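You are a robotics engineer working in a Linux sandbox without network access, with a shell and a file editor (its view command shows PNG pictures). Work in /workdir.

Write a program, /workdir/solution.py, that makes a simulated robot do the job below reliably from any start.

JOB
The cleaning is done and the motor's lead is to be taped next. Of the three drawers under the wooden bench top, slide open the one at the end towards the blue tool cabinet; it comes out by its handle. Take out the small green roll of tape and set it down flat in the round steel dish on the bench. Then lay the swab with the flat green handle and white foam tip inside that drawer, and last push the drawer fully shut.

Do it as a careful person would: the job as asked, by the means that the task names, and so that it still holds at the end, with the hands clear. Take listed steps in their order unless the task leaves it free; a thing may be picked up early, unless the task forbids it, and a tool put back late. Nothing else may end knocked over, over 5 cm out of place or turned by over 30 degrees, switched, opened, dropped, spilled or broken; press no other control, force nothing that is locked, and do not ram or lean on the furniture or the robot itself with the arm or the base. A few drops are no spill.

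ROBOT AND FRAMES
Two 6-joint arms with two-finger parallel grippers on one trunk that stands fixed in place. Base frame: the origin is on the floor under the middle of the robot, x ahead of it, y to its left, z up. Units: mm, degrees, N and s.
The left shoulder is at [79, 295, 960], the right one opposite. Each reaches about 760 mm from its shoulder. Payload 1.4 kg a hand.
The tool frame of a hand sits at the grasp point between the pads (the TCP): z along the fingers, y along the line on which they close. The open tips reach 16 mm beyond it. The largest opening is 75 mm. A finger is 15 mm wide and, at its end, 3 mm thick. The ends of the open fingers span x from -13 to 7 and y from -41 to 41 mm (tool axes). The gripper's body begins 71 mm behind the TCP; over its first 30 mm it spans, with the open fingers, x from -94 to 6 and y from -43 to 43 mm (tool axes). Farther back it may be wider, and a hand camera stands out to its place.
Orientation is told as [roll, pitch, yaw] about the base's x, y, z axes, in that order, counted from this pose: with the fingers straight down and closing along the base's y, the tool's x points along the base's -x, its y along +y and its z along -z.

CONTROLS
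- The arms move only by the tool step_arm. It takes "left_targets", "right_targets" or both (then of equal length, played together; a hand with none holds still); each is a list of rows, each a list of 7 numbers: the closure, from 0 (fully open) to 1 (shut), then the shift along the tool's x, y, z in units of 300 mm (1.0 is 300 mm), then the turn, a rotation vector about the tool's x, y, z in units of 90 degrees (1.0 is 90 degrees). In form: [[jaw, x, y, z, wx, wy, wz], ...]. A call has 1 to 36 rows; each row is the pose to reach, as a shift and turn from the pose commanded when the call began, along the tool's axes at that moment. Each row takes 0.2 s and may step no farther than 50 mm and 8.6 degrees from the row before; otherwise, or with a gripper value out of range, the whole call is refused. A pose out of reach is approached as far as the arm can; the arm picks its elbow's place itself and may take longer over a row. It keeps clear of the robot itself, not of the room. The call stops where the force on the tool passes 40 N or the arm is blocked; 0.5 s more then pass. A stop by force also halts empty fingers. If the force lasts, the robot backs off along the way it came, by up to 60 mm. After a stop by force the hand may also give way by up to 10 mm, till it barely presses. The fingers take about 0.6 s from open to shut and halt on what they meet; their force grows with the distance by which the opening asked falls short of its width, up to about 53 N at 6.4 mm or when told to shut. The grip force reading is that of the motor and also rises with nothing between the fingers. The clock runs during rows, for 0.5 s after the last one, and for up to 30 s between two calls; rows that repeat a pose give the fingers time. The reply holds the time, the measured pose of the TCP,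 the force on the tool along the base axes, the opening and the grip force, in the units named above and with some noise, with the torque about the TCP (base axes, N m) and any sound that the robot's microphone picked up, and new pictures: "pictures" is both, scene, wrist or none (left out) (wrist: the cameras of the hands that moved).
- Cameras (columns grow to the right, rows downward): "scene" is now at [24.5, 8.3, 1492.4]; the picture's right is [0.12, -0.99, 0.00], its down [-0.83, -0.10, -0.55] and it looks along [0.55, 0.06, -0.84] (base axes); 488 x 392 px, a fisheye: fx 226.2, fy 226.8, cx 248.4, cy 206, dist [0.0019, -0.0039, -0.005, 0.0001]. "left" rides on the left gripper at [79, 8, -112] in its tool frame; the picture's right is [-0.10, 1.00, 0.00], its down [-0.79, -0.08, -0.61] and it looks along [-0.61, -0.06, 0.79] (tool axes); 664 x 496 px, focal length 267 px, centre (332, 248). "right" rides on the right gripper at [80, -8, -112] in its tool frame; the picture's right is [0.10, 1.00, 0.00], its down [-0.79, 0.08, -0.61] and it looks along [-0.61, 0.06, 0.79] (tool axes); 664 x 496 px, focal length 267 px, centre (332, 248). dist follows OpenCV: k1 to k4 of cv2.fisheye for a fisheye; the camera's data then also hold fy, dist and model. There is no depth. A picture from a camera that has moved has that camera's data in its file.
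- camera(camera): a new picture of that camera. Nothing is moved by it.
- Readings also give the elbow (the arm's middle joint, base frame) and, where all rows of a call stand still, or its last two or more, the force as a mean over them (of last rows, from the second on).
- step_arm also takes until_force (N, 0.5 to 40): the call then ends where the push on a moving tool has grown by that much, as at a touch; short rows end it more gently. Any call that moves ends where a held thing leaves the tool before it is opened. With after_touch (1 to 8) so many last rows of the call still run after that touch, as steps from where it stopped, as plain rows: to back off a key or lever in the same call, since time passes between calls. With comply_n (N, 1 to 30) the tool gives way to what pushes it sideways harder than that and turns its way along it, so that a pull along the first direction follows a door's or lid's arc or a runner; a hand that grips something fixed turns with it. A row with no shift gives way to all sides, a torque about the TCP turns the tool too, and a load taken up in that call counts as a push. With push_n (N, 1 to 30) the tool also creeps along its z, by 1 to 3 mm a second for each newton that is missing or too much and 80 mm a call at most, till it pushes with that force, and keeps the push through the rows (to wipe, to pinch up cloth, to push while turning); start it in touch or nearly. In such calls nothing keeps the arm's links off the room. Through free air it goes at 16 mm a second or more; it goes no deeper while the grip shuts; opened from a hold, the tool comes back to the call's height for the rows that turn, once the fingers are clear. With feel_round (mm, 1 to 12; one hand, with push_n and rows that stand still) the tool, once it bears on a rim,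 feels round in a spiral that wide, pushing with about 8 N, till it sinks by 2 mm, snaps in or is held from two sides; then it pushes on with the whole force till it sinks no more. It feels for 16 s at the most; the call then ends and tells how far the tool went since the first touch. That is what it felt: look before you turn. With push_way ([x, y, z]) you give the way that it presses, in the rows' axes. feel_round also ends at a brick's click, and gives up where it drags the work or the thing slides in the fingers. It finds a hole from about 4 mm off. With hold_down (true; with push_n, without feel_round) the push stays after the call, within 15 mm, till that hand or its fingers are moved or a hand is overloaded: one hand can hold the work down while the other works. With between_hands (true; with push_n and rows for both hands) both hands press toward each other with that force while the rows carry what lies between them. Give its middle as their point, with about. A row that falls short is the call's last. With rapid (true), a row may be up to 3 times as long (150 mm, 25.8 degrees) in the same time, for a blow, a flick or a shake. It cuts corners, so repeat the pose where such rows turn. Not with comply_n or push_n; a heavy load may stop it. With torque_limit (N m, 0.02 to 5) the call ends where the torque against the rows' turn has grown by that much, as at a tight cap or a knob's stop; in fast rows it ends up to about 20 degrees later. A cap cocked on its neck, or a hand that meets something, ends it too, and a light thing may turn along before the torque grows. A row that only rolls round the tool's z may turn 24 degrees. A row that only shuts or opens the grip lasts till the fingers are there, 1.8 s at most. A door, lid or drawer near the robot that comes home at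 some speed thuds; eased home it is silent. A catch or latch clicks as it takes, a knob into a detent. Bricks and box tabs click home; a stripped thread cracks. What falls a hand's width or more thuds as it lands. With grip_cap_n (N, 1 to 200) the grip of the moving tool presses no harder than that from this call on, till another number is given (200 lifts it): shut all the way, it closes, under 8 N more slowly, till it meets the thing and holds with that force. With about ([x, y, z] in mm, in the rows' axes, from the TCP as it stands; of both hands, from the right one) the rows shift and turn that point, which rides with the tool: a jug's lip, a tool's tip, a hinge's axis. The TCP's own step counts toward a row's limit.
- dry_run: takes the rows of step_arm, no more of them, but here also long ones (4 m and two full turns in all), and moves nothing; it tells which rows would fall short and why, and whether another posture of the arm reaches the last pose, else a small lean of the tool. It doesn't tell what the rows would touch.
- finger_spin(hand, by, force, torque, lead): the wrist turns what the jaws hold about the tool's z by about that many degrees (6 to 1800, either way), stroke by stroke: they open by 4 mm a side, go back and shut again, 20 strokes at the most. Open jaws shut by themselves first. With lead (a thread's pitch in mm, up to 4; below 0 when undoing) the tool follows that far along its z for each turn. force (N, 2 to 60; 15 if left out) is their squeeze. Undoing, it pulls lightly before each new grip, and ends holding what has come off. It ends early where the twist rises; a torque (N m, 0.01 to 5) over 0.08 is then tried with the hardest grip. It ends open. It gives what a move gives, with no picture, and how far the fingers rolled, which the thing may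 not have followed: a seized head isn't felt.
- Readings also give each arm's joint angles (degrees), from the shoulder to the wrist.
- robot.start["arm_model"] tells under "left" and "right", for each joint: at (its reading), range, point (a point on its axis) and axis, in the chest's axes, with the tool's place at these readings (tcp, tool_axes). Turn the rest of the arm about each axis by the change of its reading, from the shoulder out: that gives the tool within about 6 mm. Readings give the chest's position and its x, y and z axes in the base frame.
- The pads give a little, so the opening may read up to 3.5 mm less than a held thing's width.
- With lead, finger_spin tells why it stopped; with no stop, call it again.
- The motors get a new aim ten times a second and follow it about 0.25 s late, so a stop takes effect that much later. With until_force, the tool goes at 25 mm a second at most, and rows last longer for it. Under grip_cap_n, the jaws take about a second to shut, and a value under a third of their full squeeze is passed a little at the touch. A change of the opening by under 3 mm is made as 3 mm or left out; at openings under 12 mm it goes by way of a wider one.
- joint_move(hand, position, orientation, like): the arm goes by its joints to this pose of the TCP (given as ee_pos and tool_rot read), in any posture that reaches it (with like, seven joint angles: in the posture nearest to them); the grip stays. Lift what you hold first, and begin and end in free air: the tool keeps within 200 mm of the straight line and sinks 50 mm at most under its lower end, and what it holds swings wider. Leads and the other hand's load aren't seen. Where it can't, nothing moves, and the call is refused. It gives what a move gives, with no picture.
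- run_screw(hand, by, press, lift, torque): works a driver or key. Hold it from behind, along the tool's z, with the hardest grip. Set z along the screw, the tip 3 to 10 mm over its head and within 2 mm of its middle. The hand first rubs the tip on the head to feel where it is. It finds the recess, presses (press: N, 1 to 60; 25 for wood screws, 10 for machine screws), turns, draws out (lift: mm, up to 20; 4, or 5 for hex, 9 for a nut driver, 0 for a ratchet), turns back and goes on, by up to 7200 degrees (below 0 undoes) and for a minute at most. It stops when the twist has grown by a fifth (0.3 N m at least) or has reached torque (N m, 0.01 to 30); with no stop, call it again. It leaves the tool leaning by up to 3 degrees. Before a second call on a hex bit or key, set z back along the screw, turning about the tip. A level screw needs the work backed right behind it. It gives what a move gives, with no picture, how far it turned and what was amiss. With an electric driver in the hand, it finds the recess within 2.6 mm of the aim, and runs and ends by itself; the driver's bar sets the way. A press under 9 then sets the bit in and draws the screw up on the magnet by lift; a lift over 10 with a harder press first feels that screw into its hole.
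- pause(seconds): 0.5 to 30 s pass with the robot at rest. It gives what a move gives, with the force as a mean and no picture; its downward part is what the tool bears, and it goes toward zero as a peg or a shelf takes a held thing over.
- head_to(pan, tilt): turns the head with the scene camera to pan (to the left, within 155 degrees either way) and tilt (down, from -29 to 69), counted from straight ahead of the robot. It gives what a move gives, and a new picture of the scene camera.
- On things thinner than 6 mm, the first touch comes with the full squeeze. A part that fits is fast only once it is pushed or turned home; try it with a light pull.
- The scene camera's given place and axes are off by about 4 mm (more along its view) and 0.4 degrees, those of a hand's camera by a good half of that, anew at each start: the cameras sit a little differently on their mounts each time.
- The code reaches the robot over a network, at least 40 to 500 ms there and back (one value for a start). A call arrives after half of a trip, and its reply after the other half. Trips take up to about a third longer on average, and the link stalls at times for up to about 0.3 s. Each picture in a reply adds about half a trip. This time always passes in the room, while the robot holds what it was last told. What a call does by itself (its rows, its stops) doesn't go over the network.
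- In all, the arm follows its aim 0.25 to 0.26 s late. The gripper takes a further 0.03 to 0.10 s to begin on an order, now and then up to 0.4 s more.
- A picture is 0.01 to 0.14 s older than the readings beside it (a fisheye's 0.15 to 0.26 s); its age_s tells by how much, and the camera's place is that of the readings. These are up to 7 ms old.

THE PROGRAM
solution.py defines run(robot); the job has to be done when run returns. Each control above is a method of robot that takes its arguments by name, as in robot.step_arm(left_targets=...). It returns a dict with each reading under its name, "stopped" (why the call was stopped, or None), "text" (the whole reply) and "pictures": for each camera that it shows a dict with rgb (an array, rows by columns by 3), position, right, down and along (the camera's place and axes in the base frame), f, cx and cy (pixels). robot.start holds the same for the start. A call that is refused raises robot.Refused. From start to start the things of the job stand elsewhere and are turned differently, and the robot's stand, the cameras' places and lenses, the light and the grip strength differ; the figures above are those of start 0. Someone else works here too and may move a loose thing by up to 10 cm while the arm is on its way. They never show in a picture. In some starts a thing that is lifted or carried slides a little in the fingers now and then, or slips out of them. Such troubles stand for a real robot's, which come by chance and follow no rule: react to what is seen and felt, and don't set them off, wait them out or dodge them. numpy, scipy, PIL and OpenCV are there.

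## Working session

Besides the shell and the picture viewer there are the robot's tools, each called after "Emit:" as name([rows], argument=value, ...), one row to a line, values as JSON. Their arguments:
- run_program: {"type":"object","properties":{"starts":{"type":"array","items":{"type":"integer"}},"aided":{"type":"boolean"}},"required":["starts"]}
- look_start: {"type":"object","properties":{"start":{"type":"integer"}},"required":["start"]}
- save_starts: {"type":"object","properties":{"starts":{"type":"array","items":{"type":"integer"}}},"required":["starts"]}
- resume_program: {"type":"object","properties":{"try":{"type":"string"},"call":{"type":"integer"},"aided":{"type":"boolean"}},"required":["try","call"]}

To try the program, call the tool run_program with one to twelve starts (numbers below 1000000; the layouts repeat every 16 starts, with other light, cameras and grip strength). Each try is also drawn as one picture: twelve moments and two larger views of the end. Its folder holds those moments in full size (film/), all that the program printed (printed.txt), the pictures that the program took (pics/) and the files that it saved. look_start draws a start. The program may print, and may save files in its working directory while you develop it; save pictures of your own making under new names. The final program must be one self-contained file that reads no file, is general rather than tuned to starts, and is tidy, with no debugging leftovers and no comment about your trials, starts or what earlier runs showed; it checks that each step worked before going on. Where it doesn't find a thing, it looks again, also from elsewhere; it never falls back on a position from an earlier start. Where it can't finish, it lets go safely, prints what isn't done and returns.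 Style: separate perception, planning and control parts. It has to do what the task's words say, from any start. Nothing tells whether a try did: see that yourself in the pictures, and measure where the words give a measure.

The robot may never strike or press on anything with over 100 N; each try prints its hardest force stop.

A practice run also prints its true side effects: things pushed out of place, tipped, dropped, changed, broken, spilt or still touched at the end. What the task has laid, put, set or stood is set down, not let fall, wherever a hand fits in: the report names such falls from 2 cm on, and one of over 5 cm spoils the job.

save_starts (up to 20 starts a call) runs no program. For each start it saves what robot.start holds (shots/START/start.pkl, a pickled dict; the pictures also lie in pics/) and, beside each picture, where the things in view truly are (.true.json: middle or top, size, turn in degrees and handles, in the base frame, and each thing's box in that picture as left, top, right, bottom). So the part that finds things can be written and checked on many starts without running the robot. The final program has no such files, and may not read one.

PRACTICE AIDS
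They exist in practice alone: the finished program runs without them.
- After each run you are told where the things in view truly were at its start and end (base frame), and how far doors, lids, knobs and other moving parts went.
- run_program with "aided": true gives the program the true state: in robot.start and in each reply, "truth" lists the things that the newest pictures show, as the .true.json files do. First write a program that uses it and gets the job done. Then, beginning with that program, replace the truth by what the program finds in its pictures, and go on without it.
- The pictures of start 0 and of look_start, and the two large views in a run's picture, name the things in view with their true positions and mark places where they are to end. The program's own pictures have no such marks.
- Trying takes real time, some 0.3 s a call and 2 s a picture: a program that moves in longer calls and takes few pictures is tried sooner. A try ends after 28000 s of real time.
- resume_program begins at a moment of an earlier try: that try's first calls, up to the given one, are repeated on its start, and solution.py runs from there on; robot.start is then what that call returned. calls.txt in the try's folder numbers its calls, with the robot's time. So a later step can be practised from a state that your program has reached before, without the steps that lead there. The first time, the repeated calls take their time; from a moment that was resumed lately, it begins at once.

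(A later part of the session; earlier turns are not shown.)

```bash
cd /workdir && cat src/30_plan.py
```

```text
# ======================================================================================
# Planning: clearances and paths
# ======================================================================================

TUCKED_RADIUS = 440.0


def tucked(azimuth):
    """A posture with the hand high and near its shoulder."""
    return np.array([azimuth, 8.0, 92.0, 76.0, 0.0, 0.0])


def box_distance(points, low, high):
    low, high = np.asarray(low, float), np.asarray(high, float)
    excess = np.abs(points - (low + high) / 2) - (high - low) / 2
    return np.linalg.norm(np.maximum(excess, 0), axis=-1) + np.minimum(excess.max(-1), 0)


def column_distance(sideways, above):
    """Distance to an upright body, from the distances to its side and to its top."""
    return (np.hypot(np.maximum(sideways, 0), np.maximum(above, 0))
            + np.minimum(np.maximum(sideways, above), 0))


def radial_distance(points, centre):
    return np.hypot(points[..., 0] - centre[0], points[..., 1] - centre[1])


@dataclass(frozen=True)
class World:
    """What an arm has to keep clear of."""
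    postures: dict
    bench: Bench = None
    opened: float = 0.0
    clutter: tuple = ()
    dish: np.ndarray = None
    mishaps: tuple = ()     # tool poses at which something went wrong

    def mishap_costs(self, positions, axes):
        costs = np.zeros(positions.shape[:-1])
        for pose in self.mishaps:
            alike = np.einsum("...ij,ij->...", axes, pose.axes) > 1 + 2 * np.cos(np.radians(20.0))
            costs += 12.0 * (alike & (np.linalg.norm(positions - pose.position, axis=-1) < 40.0))
        return costs

    def furniture_distance(self, points, working=False):
        """Distance to the bench and its drawers. What works may touch the handle and the surfaces."""
        sink = 39.0 if working else 0.0
        local = self.bench.to_bench(points)
        left, right = self.bench.span
        front = DRAWER_FRONT - self.opened
        back = BENCH_EDGE + BENCH_DEPTH
        boxes = [([left, BENCH_EDGE, BENCH_UNDERSIDE], [right, back, BENCH_TOP - sink]),
                 ([left + 20, DRAWER_FRONT, 0], [right - 20, back, BENCH_UNDERSIDE]),
                 ([left, BENCH_CLEAR_DEPTH, 0], [right, back, 1300])]
        bars = [(-self.bench.end * DRAWER_PITCH * k, 0.0) for k in (1, 2)]
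        bars += [] if working else [(0.0, -self.opened)]
        boxes += [([u - HANDLE_HALF - 6, v - 6, HANDLE_Z - 6],
                   [u + HANDLE_HALF + 6, v + DRAWER_FRONT, HANDLE_Z + 6]) for u, v in bars]
        if self.opened > 0:
            outer, inner, low = DRAWER_HALF, DRAWER_INNER_HALF, DRAWER_BOTTOM
            boxes += [([-outer, front, low], [outer, front + DRAWER_PANEL, DRAWER_RIM]),
                      ([-outer, front, low], [-inner, DRAWER_FRONT, DRAWER_RIM]),
                      ([inner, front, low], [outer, DRAWER_FRONT, DRAWER_RIM]),
                      ([-outer, front, low], [outer, DRAWER_FRONT, DRAWER_FLOOR - sink])]
        return np.min([box_distance(local, *box) for box in boxes], 0)

    def things_distance(self, points):
        distance = np.full(points.shape[:-1], np.inf)
        for patch in self.clutter:
            distance = np.minimum(distance, patch.distance(points))
        if self.dish is not None:
            rise = np.clip((points[..., 2] - BENCH_TOP) / DISH_HEIGHT, 0, 1)
            wall = DISH_FLOOR_RADIUS + rise * (DISH_RADIUS - DISH_FLOOR_RADIUS)
            distance = np.minimum(distance, column_distance(
                np.abs(radial_distance(points, self.dish) - wall) - 1,
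                points[..., 2] - BENCH_TOP - DISH_HEIGHT))
        return distance

    def robot_distance(self, side, points):
        """Distance to the trunk and to the other arm."""
        other = SIDES[side == "left"]
        distances = [box_distance(points, *PLATE),
                     radial_distance(points, MAST_AT) - MAST_RADIUS,
                     column_distance(radial_distance(points, (0, 0)) - STAND_RADIUS,
                                     points[..., 2] - PLATE[0][2])]
        distances += [column_distance(radial_distance(points, base) - 50.0,
                                      np.abs(points[..., 2] - 930.0) - 70.0)
                      for base in SHOULDER.values()]
        centres, radii = body_balls(other, self.postures[other])
        large = radii > 4.0
        centres, radii = centres[large], np.maximum(radii[large], 20.0)
        squares = ((points**2).sum(-1)[..., None] - 2 * points @ centres.T + (centres**2).sum(-1))
        distances.append((np.sqrt(np.maximum(squares, 0)) - radii - 10.0).min(-1))
        return np.min(distances, 0)

    def unseen_distance(self, side, points):
        """Distance to the rest of the room: away from the bench, an arm stays drawn in."""
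        left, right = self.bench.span
        in_work_place = -box_distance(self.bench.to_bench(points), [left - 200, -650, 0],
                                      [right + 200, BENCH_DEPTH, 2500])
        return np.maximum(in_work_place, TUCKED_RADIUS - radial_distance(points, SHOULDER[side]))

    def clearances(self, side, postures, opening=FULL_OPENING, load=None, working=False):
        """Least distances of the arm, of the fingers and of a held thing to anything else."""
        joints, positions, axes = arm_frames(side, postures)
        links, link_radii = arm_balls(joints)
        hand, hand_radii = place_balls(hand_balls(side), positions, axes)
        body = np.concatenate([links[:, 3:], hand], 1)
        body_radii = np.concatenate([link_radii[3:], hand_radii])
        far, far_radii = body[:, 10:], body_radii[10:]
        to_upper_arm = (np.linalg.norm(far[:, :, None] - links[:, None, :6], axis=-1)
                        - far_radii[:, None] - link_radii[:6]).min((1, 2))

        def least(points, radii, may_touch):
            distance = np.minimum(self.robot_distance(side, points), self.things_distance(points))
            if self.bench is not None:
                distance = np.min([distance, self.furniture_distance(points, may_touch),
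                                   self.unseen_distance(side, points)], 0)
            return (distance - radii).min(1)

        arm = np.minimum(least(body, body_radii, False), to_upper_arm)
        fingers = least(*place_balls(finger_balls(opening), positions, axes), working)
        held = np.full(len(arm), np.inf)
        if load is not None:
            held = least(*place_balls(load, positions, axes), working)
        return arm, fingers, held


@dataclass(frozen=True)
class Router:
    """Finds clear ways for one arm."""
    world: World
    side: str
    opening: float = FULL_OPENING
    load: np.ndarray = None
    margin: float = 32.0

    def clearance(self, postures):
        return np.min(self.world.clearances(self.side, postures, self.opening, self.load), 0)

    @staticmethod
    def between(start, end):
        count = int(np.abs(end - start).max() / 2.0) + 2
        return np.linspace(start, end, count)

    def is_clear(self, path, ends):
        """Whether a path keeps the margin; next to its ends it may be as tight as they are."""
        needed = np.full(len(path), self.margin)
        for posture, room in ends:
            away = np.abs(path - posture).max(1)
            needed = np.minimum(needed, room - 3.0 + 0.5 * away)
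        return bool(np.all(self.clearance(path) >= needed))

    def straight(self, poses):
        """Postures along straight lines through poses, or None where one is out of reach."""
        parts = []
        for start, end in zip(poses, poses[1:]):
            distance, angle = start.gap(end)
            count = int(max(distance / 10.0, angle / 2.0)) + 2
            postures, room = solve_postures(self.side, *start.towards(end, np.linspace(0, 1, count)))
            if room[1:-1].min(initial=9.0) < min(3.0, *room[[0, -1]]) - 0.5 or np.abs(np.diff(postures, axis=0)).max() > 20:
                return None
            parts.append(postures)
        return np.vstack(parts)

    def direct(self, start, goal, ends):
        """A clear path that is straight for the tool or for the joints, perhaps higher up, or None."""
        first, last = pose_at(self.side, start), pose_at(self.side, goal)
        level = max(first.position[2], last.position[2])
        for lift in (None, 0.0, 50.0, 120.0):
            raised = [] if lift is None else [
                pose.shifted(UP * (level + lift - pose.position[2])) for pose in (first, last)]
            path = self.straight([first, *raised, last])
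            if path is not None and self.is_clear(path, ends):
                return path
            corners = bounded([start, *(posture_for(self.side, pose) for pose in raised), goal])
            path = np.vstack([self.between(a, b) for a, b in zip(corners, corners[1:])])
            if self.is_clear(path, ends):
                return path
        return None

    def route(self, start, goal):
        """A clear path of postures: direct, by way of a tucked posture, or on a detour."""
        ends = [(posture, self.clearance(posture)[0]) for posture in (start, goal)]
        for stops in ([], [tucked(goal[0])], [tucked(start[0])]):
            corners = [start, *stops, goal]
            legs = [self.direct(a, b, ends) for a, b in zip(corners, corners[1:])]
            if all(leg is not None for leg in legs):
                return np.vstack(legs)
        return self.detour(start, goal, ends)

    def detour(self, start, goal, ends):
        """Grows a tree from each end until they meet, then cuts the corners."""
        random = np.random.default_rng(0)
        low = np.maximum(np.minimum(start, goal) - 50, POSTURE_MIN + 4)
        high = np.minimum(np.maximum(start, goal) + 50, POSTURE_MAX - 4)
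        low[2] = max(low[2], 25.0)
        trees = [[[start]], [[goal]]]

        def nearest(tree, posture):
            return min(tree, key=lambda branch: np.linalg.norm(branch[-1] - posture))

        def joins(a, b):
            return self.is_clear(self.between(a, b), ends)

        for count in range(900):
            grown, other = trees[count % 2], trees[1 - count % 2]
            aim = random.uniform(low, high)
            branch = nearest(grown, aim)
            step = branch[-1] + unit(aim - branch[-1]) * random.uniform(8.0, 45.0)
            step = np.clip(step, low, high)
            if not joins(branch[-1], step):
                continue
            grown.append(branch + [step])
            opposite = nearest(other, step)
            if joins(step, opposite[-1]):
                corners = branch + [step] + opposite[::-1]
                return self.shortened(corners[::-1] if count % 2 else corners, joins, random)
        return None

    def shortened(self, corners, joins, random):
        path = np.vstack([self.between(a, b) for a, b in zip(corners, corners[1:])])
        for _ in range(60):
            i, j = np.sort(random.integers(0, len(path), 2))
            if j - i > 2 and joins(path[i], path[j]):
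                path = np.vstack([path[:i], self.between(path[i], path[j]), path[j + 1:]])
        return path


# ======================================================================================
# Planning: the drawer
# ======================================================================================

HANDLE_OPENING, HANDLE_DEPTH, HANDLE_BACK_OFF, HANDLE_LOOK = 44.0, 4.0, 40.0, 70.0
TRAVELS = (310.0, 290.0, 270.0, 250.0, 230.0)
PUSH_BACK_OFF = 50.0


@dataclass(frozen=True)
class Stroke:
    """A tool pose that rides with the drawer, told for the shut drawer, and how far out it leaves it."""
    side: str
    shut: Pose
    end: float

    def pose(self, bench, opened):
        return self.shut.shifted(-opened * bench.inward)


def stroke_scores(world, side, positions, axes, opening, stops, working):
    """The least room and clearance of tool poses, at stops (how far out, how far backed off)."""
    score = np.full(len(axes), np.inf)
    for opened, back in stops:
        moved = positions - opened * world.bench.inward - back * axes[:, :, 2]
        postures, room = solve_postures(side, moved, axes)
        live = (room > 5.0) & (score > 0)
        score[~live] = -1.0
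        if live.any():
            arm, fingers, _ = replace(world, opened=opened).clearances(
                side, postures[live], opening, working=working)
            score[live] = np.min([score[live], room[live], arm - 14.0, 5.0 * fingers], 0)
    return score


def best_stroke(candidates, purpose):
    merit, stroke = max(candidates, key=lambda candidate: candidate[0], default=(-np.inf, None))
    if not np.isfinite(merit):
        raise Setback(f"no arm can {purpose}")
    return stroke


def plan_pull(world):
    """A grip on the handle that can pull the drawer far out and let go of it."""
    bench = world.bench
    tilt, roll, swing = np.array(list(product(range(35, 80, 5), (-90, 90), range(-50, 51, 10))), float).T
    axes = tool_axes(bench.heading, tilt) @ turn("z", roll) @ turn("y", swing)
    positions = bench.handle(0.0) + HANDLE_DEPTH * axes[:, :, 2]
    along_bar = axes @ CAMERA_AXIS @ bench.axes[:, 0]
    flaws = (0.1 * np.abs(swing) + 0.3 * np.abs(tilt - 60) + 20.0 * along_bar**2
             + world.mishap_costs(positions, axes))
    candidates = []
    for side, travel in product(SIDES, TRAVELS):
        corners = bench.to_base([[u, DRAWER_FRONT - travel, 0] for u in (-DRAWER_HALF, DRAWER_HALF)])
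        if radial_distance(np.linspace(*corners, 9), (0, 0)).min() > STAND_RADIUS + 40:
            stops = [(opened, 0.0) for opened in np.linspace(0, travel, 5)]
            stops += [(world.opened, HANDLE_LOOK), (travel, HANDLE_BACK_OFF)]
            score = stroke_scores(world, side, positions, axes, HANDLE_OPENING, stops, True)
            merit = np.where(score > 0, np.minimum(score, 20.0) + 0.25 * travel - flaws, -np.inf)
            best = merit.argmax()
            candidates.append((merit[best], Stroke(side, Pose(positions[best], axes[best]), travel)))
    return best_stroke(candidates, "pull the drawer out")


def plan_push(world):
    """A pose in which shut fingertips push the drawer's front, beside the handle, home or part way."""
    bench = world.bench
    u, tilt, roll, swing = np.array(list(product((-165, -120, 120, 165), range(30, 85, 10), (-90, -45, 0, 45, 90),
                                                 range(-45, 46, 15))), float).T
    axes = tool_axes(bench.heading + swing, tilt) @ turn("z", roll)
    positions = (bench.to_base(np.outer(u, [1, 0, 0]) + [0.0, DRAWER_FRONT, HANDLE_Z + 5.0])
                 - FINGERTIP * axes[:, :, 2])
    flaws = (25.0 * (1 - axes[:, :, 2] @ bench.inward) + 0.03 * np.abs(u)
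             + world.mishap_costs(positions, axes))
    candidates = []
    for side, end in product(SIDES, (0.0, 120.0) if world.opened > 200.0 else (0.0,)):
        stops = [(opened, 16.0) for opened in np.linspace(end, world.opened, 5)]
        score = stroke_scores(world, side, positions, axes, 0.0, stops + [(world.opened, PUSH_BACK_OFF)], False)
< truncated lines 310-317 >
...=========================================================================
# Planning: taking things and setting them down
# ======================================================================================
# The tool comes straight down on a place, with its fingers closing on a level line. A
# thing keeps its angle to the tool, so it is set down at about the tilt it was taken at.

TILTS = np.arange(-30.0, 66.0, 5.0)
HEADINGS = np.arange(0.0, 360.0, 15.0)
STRAIGHT_RISE, HOVERS = 35.0, (70.0, 90.0, 110.0, 130.0)
RELEASE_GAP = 7.0      # by which the fingers part to let go
REST_COST = 12.0


@dataclass(frozen=True)
class Station:
    """Where an arm takes a thing or sets it down, and the shift to where it looks from before."""
    side: str
    tool: Pose
    tilt: float
    place: np.ndarray
    hover: np.ndarray
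    is_goal: bool


class Stations:
    """The cost of working at each of some places and headings, by arm, place and tilt."""

    def __init__(self, world, thing, places, headings, costs=0.0, margin=None, landmark=None):
        """With a margin, which is wanted round the thing, they are its goal; else it is taken there."""
        self.world, self.thing, self.margin = world, thing, margin
        self.is_goal = margin is not None
        self.marks = landmark if self.is_goal else thing.marks
        self.opening = thing.width + RELEASE_GAP if self.is_goal else thing.opening
        self.places = np.broadcast_to(places, (len(headings), 3))
        self.headings = headings
        self.axes = tool_axes(headings[:, None], TILTS)
        self.positions = self.places[:, None] - self.axes @ thing.gripped_at
        surface = self.places[:, 2:] - thing.rest
        self.positions[..., 2] += np.maximum(surface + 1.0 - self.lowest(finger_balls(self.opening)), 0)
        shortfall = np.maximum(surface + 2.0 - self.lowest(hand_balls("left")), 0)
        self.positions[..., 2] += shortfall
        self.cost, self.hover = map(np.array, zip(*(self.rate(side) for side in SIDES)))
        self.cost += np.reshape(costs, (-1, 1)) + 0.06 * shortfall**2
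        self.cost += world.mishap_costs(self.positions, self.axes)
        self.cost[:, (TILTS < thing.least_tilt) | (shortfall > (30.0 if self.is_goal else 2.0))] = np.inf

    def lowest(self, balls):
        return (self.axes[..., 2, :] @ balls[:, :3].T - balls[:, 3]).min(-1) + self.positions[..., 2]

    def rise(self, indices, height):
        """Shifts from tool poses to above them; on the bench top the hand also draws back."""
        on_top = self.places[indices // len(TILTS), 2:] > BENCH_TOP
        ahead = self.axes.reshape(-1, 3, 3)[indices, :, 2] * [1, 1, 0]
        return height * UP - 0.7 * max(height - STRAIGHT_RISE, 0) * on_top * ahead

    def rate(self, side):
        positions, axes = self.positions.reshape(-1, 3), self.axes.reshape(-1, 3, 3)
        postures, room = solve_postures(side, positions, axes)
        cost = (0.5 * np.maximum(18 - room, 0) + 0.06 * np.abs(np.tile(TILTS, len(self.places)))
                + 0.015 * np.abs(postures[:, 4:]).sum(1))
        hover = np.zeros(len(cost))
        live = np.flatnonzero(room > 3.0)
        for height in (0.0, STRAIGHT_RISE, *HOVERS):
            if not len(live):
                break
            rise = self.rise(live, height)
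            postures, room = solve_postures(side, positions[live] + rise, axes[live])
            working = height <= STRAIGHT_RISE
            arm, fingers, _ = self.world.clearances(side, postures, self.opening, working=working)
            held = self.held_clearance(live, rise, working)
            clear = (room > 1.0) & (arm > 1.0) & (fingers > -3.0) & (held > -3.0)
            if working:
                cost[live] += 0.5 * (np.maximum(24 - arm, 0) + np.maximum((self.margin or 0.0) - held, 0)
                                     + 1.5 * np.maximum(10 - fingers, 0))
            if height == STRAIGHT_RISE and not self.is_goal:
                cost[live] += 25.0 * np.maximum(0.9 - self.share_seen(live, rise), 0)
            ready = clear & (not working) & (np.min([arm, fingers, held], 0) > 22.0)
            ready[ready] = self.share_seen(live[ready], rise[ready]) >= (0.5 if self.is_goal else 0.8)
            hover[live[ready]] = height
            live = live[clear & ~ready]
        shape = self.positions.shape[:2]
        return np.where(hover > 0, cost + 0.02 * hover, np.inf).reshape(shape), hover.reshape(shape)

    def spread(self, points, indices):
        """Points of the thing at the places of these tool poses."""
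        place = indices // len(TILTS)
        return self.places[place, None] + points @ np.swapaxes(turn("z", self.headings[place]), 1, 2)

    def held_clearance(self, indices, rise, working):
        if not self.is_goal:
            return np.full(len(indices), np.inf)
        points = self.spread(self.thing.balls[:, :3], indices) + rise[:, None]
        distance = np.minimum(self.world.furniture_distance(points, working),
                              self.world.things_distance(points))
        return (distance - self.thing.balls[:, 3]).min(1)

    def share_seen(self, indices, rise):
        """How much of the marks the hand's camera sees past the furniture and the hand's load."""
        if self.marks is None or not len(indices):
            return np.ones(len(indices))
        axes = self.axes.reshape(-1, 3, 3)[indices]
        camera = (self.positions.reshape(-1, 3)[indices] + rise + axes @ CAMERA_AT)[:, None]
        sight = self.spread(self.marks, indices) - camera
        local = sight @ axes
        angle = np.degrees(np.arctan2(-local[..., 0], local[..., 2]))
        seen = (angle > -2.0) & (angle < (21.0 if self.is_goal else 50.0))
        at_rim = np.clip((DRAWER_RIM - camera[..., 2]) / np.minimum(sight[..., 2], -1.0), 0, 1)
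        u, v, z = np.moveaxis(self.world.bench.to_bench(camera + at_rim[..., None] * sight), -1, 0)
        past_walls = ((np.abs(u) < DRAWER_INNER_HALF) & (v < BENCH_EDGE)
                      & (v > DRAWER_FRONT + DRAWER_PANEL - self.world.opened))
        return (seen & (past_walls | (z > BENCH_TOP))).mean(1)

    def cheapest(self, surcharge):
        """The least cost with a surcharge by arm, place and tilt, and the station that has it."""
        total = self.cost + surcharge
        side, place, tilt = np.unravel_index(total.argmin(), total.shape)
        hover = self.rise(np.array([place * len(TILTS) + tilt]), self.hover[side, place, tilt])[0]
        tool = Pose(self.positions[place, tilt], self.axes[place, tilt])
        return total.min(), Station(SIDES[side], tool, TILTS[tilt], self.places[place], hover, self.is_goal)


def taking_stations(world, thing, pose):
    """A long thing may be gripped a little askew: the pads turn it straight."""
    if thing.is_round:
        return Stations(world, thing, pose.position, HEADINGS)
    askew = np.tile([-24.0, -12.0, 0.0, 12.0, 24.0], 2)
    headings = heading_of(pose.axes[:, 0]) + askew + np.repeat([0.0, 180.0], 5)
    return Stations(world, thing, pose.position, headings, 0.02 * askew**2)


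def dish_stations(world):
    """In the middle of the dish if it can be, else nearer to the robot."""
    nearer, headings = np.array(list(product((0.0, 5.0, 10.0), HEADINGS))).T
    shoulder = min(SHOULDER.values(), key=lambda base: radial_distance(base, world.dish))
    places = (world.dish + np.outer(nearer, direction(heading_of(shoulder - world.dish)))
              + (DISH_FLOOR + TAPE.rest) * UP)
    rim = circle(DISH_RADIUS, DISH_HEIGHT - DISH_FLOOR - TAPE.rest, 16)
    return Stations(world, TAPE, places, headings, 0.3 * nearer, margin=5.0, landmark=rim)


def drawer_floor(world, thing, step):
    """A grid of places for a thing on the part of the drawer's floor that is pulled out."""
    front = DRAWER_FRONT + DRAWER_PANEL - world.opened
    grid = product(np.arange(-160.0, 161.0, step), np.arange(front + 48, -30.0, step))
    return world.bench.to_base(np.reshape([(u, v, DRAWER_FLOOR + thing.rest) for u, v in grid], (-1, 3)))


def free_space(world, thing, places, headings):
    points = places[:, None] + thing.balls[:, :3] @ np.swapaxes(turn("z", headings), 1, 2)
    distance = np.minimum(world.furniture_distance(points, True), world.things_distance(points))
    return (distance - thing.balls[:, 3]).min(1)


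def drawer_stations(world, thing):
    """On the freest parts of the drawer's floor."""
    grid = drawer_floor(world, thing, 15.0)
    places = np.repeat(grid, len(HEADINGS) // 2, 0)
    headings = np.tile(HEADINGS[HEADINGS < 180], len(grid)) + world.bench.heading
    free = np.minimum(free_space(world, thing, places, headings), 36.0)
    free = np.where(free > 3.0, free + np.random.default_rng(0).uniform(0, 10, len(free)), -np.inf)
    best = np.union1d(*(np.argsort(0.5 * np.maximum(radial_distance(places, base) - 540.0, 0) - free)[:50]
                        for base in SHOULDER.values()))
    return Stations(world, thing, np.tile(places[best], (2, 1)),
                    np.concatenate([headings[best], headings[best] + 180]), margin=36.0)


def resting_places(world, thing):
    """Free places on the bench top near each arm and near both; for the tape also in the drawer."""
    left, right = world.bench.span
    grid = product(np.arange(left + 75, right - 74, 45.0), np.arange(BENCH_EDGE + 55, 340.0, 45.0))
    surfaces = [(world.bench.to_base([(u, v, BENCH_TOP + thing.rest) for u, v in grid]), 7, 25.0)]
    surfaces += [(drawer_floor(world, thing, 12.0), 2, 9.0)] if thing.is_round else []
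    chosen = []
    for places, count, margin in surfaces:
        free = np.min([free_space(world, thing, places, np.full(len(places), heading))
                       for heading in (0.0, 45.0, 90.0, 135.0)], 0)
        places = places[free > margin]
        reaches = [radial_distance(places, base) for base in SHOULDER.values()]
        for miss in (*(np.abs(reach - 450.0) for reach in reaches), np.maximum(*reaches)):
            chosen += list(places[np.argsort(miss)[:count]])
    return np.unique(np.reshape(chosen, (-1, 3)), axis=0)


class Itinerary:
    """How a thing gets to its goal: with one grip if that does well, else by way of rests,
    where another grip or the other arm takes over."""

    def __init__(self, world, thing):
        self.world, self.thing = world, thing
        goal = dish_stations(world) if thing is TAPE else drawer_stations(world, thing)
        self.ends = [(goal, np.zeros((len(goal.places), 1)))]

    def slant_costs(self, taken_at):
        """By the tool's tilt at taking and at setting down."""
        slant = np.abs(np.subtract.outer(taken_at, TILTS)) / self.thing.most_slant
        return np.where(slant <= 1.0, 14.0 * slant**2, np.inf)

    def costs_in_hand(self):
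        """The cost still to come, by the arm that holds the thing and the tilt it was taken at."""
        setting = np.min([(stations.cost + onward).min(1) for stations, onward in self.ends], 0)
        return (self.slant_costs(TILTS) + setting[:, None, :]).min(2)

    def add_rests(self):
        places, count = resting_places(self.world, self.thing), len(HEADINGS)
        if len(self.ends) > 1 or not len(places):
            return
        rests = Stations(self.world, self.thing, np.repeat(places, count, 0), np.tile(HEADINGS, len(places)))
        alike = count if self.thing.is_round else 2
        for _ in range(2):
            taking = (rests.cost + self.costs_in_hand()[:, None]).min((0, 2)).reshape(len(places), alike, -1)
            onward = np.broadcast_to(taking.min(1, keepdims=True), taking.shape)
            self.ends[1:] = [(rests, REST_COST + onward.reshape(-1, 1))]

    def settle(self, choose):
        cost, station = choose()
        if cost > REST_COST + 22.0:
            self.add_rests()
            cost, station = choose()
        if not np.isfinite(cost):
            raise Setback(f"no arm can bring the {self.thing.name} to its place")
        return station

    def taking(self, pose):
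        """The station at which to take the thing where it lies."""
        takes = taking_stations(self.world, self.thing, pose)
        return self.settle(lambda: takes.cheapest(self.costs_in_hand()[:, None]))

    def setting(self, side, taken_at):
        """The station at which to set the thing down."""
        surcharge = np.where(np.array(SIDES) == side, 0, np.inf)[:, None, None] + self.slant_costs(taken_at)
        return self.settle(lambda: min((stations.cheapest(surcharge + onward) for stations, onward in self.ends),
                                       key=lambda choice: choice[0]))


def within_reach(side, tool, slack=0.0):
    """The pose drawn back by at most the slack, and then tilted further, until the arm reaches it."""
    back = direction(heading_of(SHOULDER[side] - tool.position))
    for more in np.arange(0.0, 20.0):
        drawn = min(2.0 * more, slack)
        pose = Pose(tool.position + drawn * back,
                    rotation_matrix((more - drawn / 2.0) * np.cross(UP, back)) @ tool.axes)
        if room_at(side, pose) > 3.0:
            return pose
    return tool


def taking_pose(station, planned, sighting):
    """The station's tool pose, carried over from the thing's planned pose to where it is sighted."""
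    spin = sighting.pose.axes @ planned.axes.T
    return within_reach(station.side, Pose(
        sighting.pose.position + spin @ (station.tool.position - planned.position),
        sighting.skew @ spin @ station.tool.axes))


def setting_pose(station, thing, hold, shift, skew, slack):
    """The tool pose at which a held thing just meets the surface at the station's place, as shifted."""
    axes = station.tool.axes
    lowest = (Pose(np.zeros(3), axes).place(hold.place(thing.balls[:, :3]))[:, 2] - thing.balls[:, 3]).min()
    position = station.place - axes @ hold.position
    position[2] = max(station.place[2] - thing.rest - lowest, station.tool.position[2])
    return within_reach(station.side, Pose(position + shift, skew @ axes), slack)


def plan_lookout(world, place):
    """An arm and a posture in which its camera looks at a place from well above it."""
    choices = np.array(list(product(HEADINGS, (20.0, 35.0, 50.0), (0.0, 70.0, 140.0), (900.0, 980.0))))
    heading, tilt, back, height = choices.T
    axes = tool_axes(heading, tilt)
    positions = place * [1, 1, 0] - back[:, None] * direction(heading) + np.outer(height, UP)
    sight_lines = np.einsum("ni,nij->nj", place - positions, axes) - CAMERA_AT
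    off_centre = np.abs(np.degrees(np.arctan2(-sight_lines[:, 0], sight_lines[:, 2])) - 15.0)
    best = (np.inf, None)
    for side in SIDES:
        postures, room = solve_postures(side, positions, axes)
        clear = (room > 15.0) & (np.min(world.clearances(side, postures), 0) > 35.0)
        cost = np.where(clear, off_centre + 0.05 * back + 0.05 * np.abs(postures[:, 5]), np.inf)
        if cost.min() < best[0]:
            best = cost.min(), (side, postures[cost.argmin()])
    return best[1]
```

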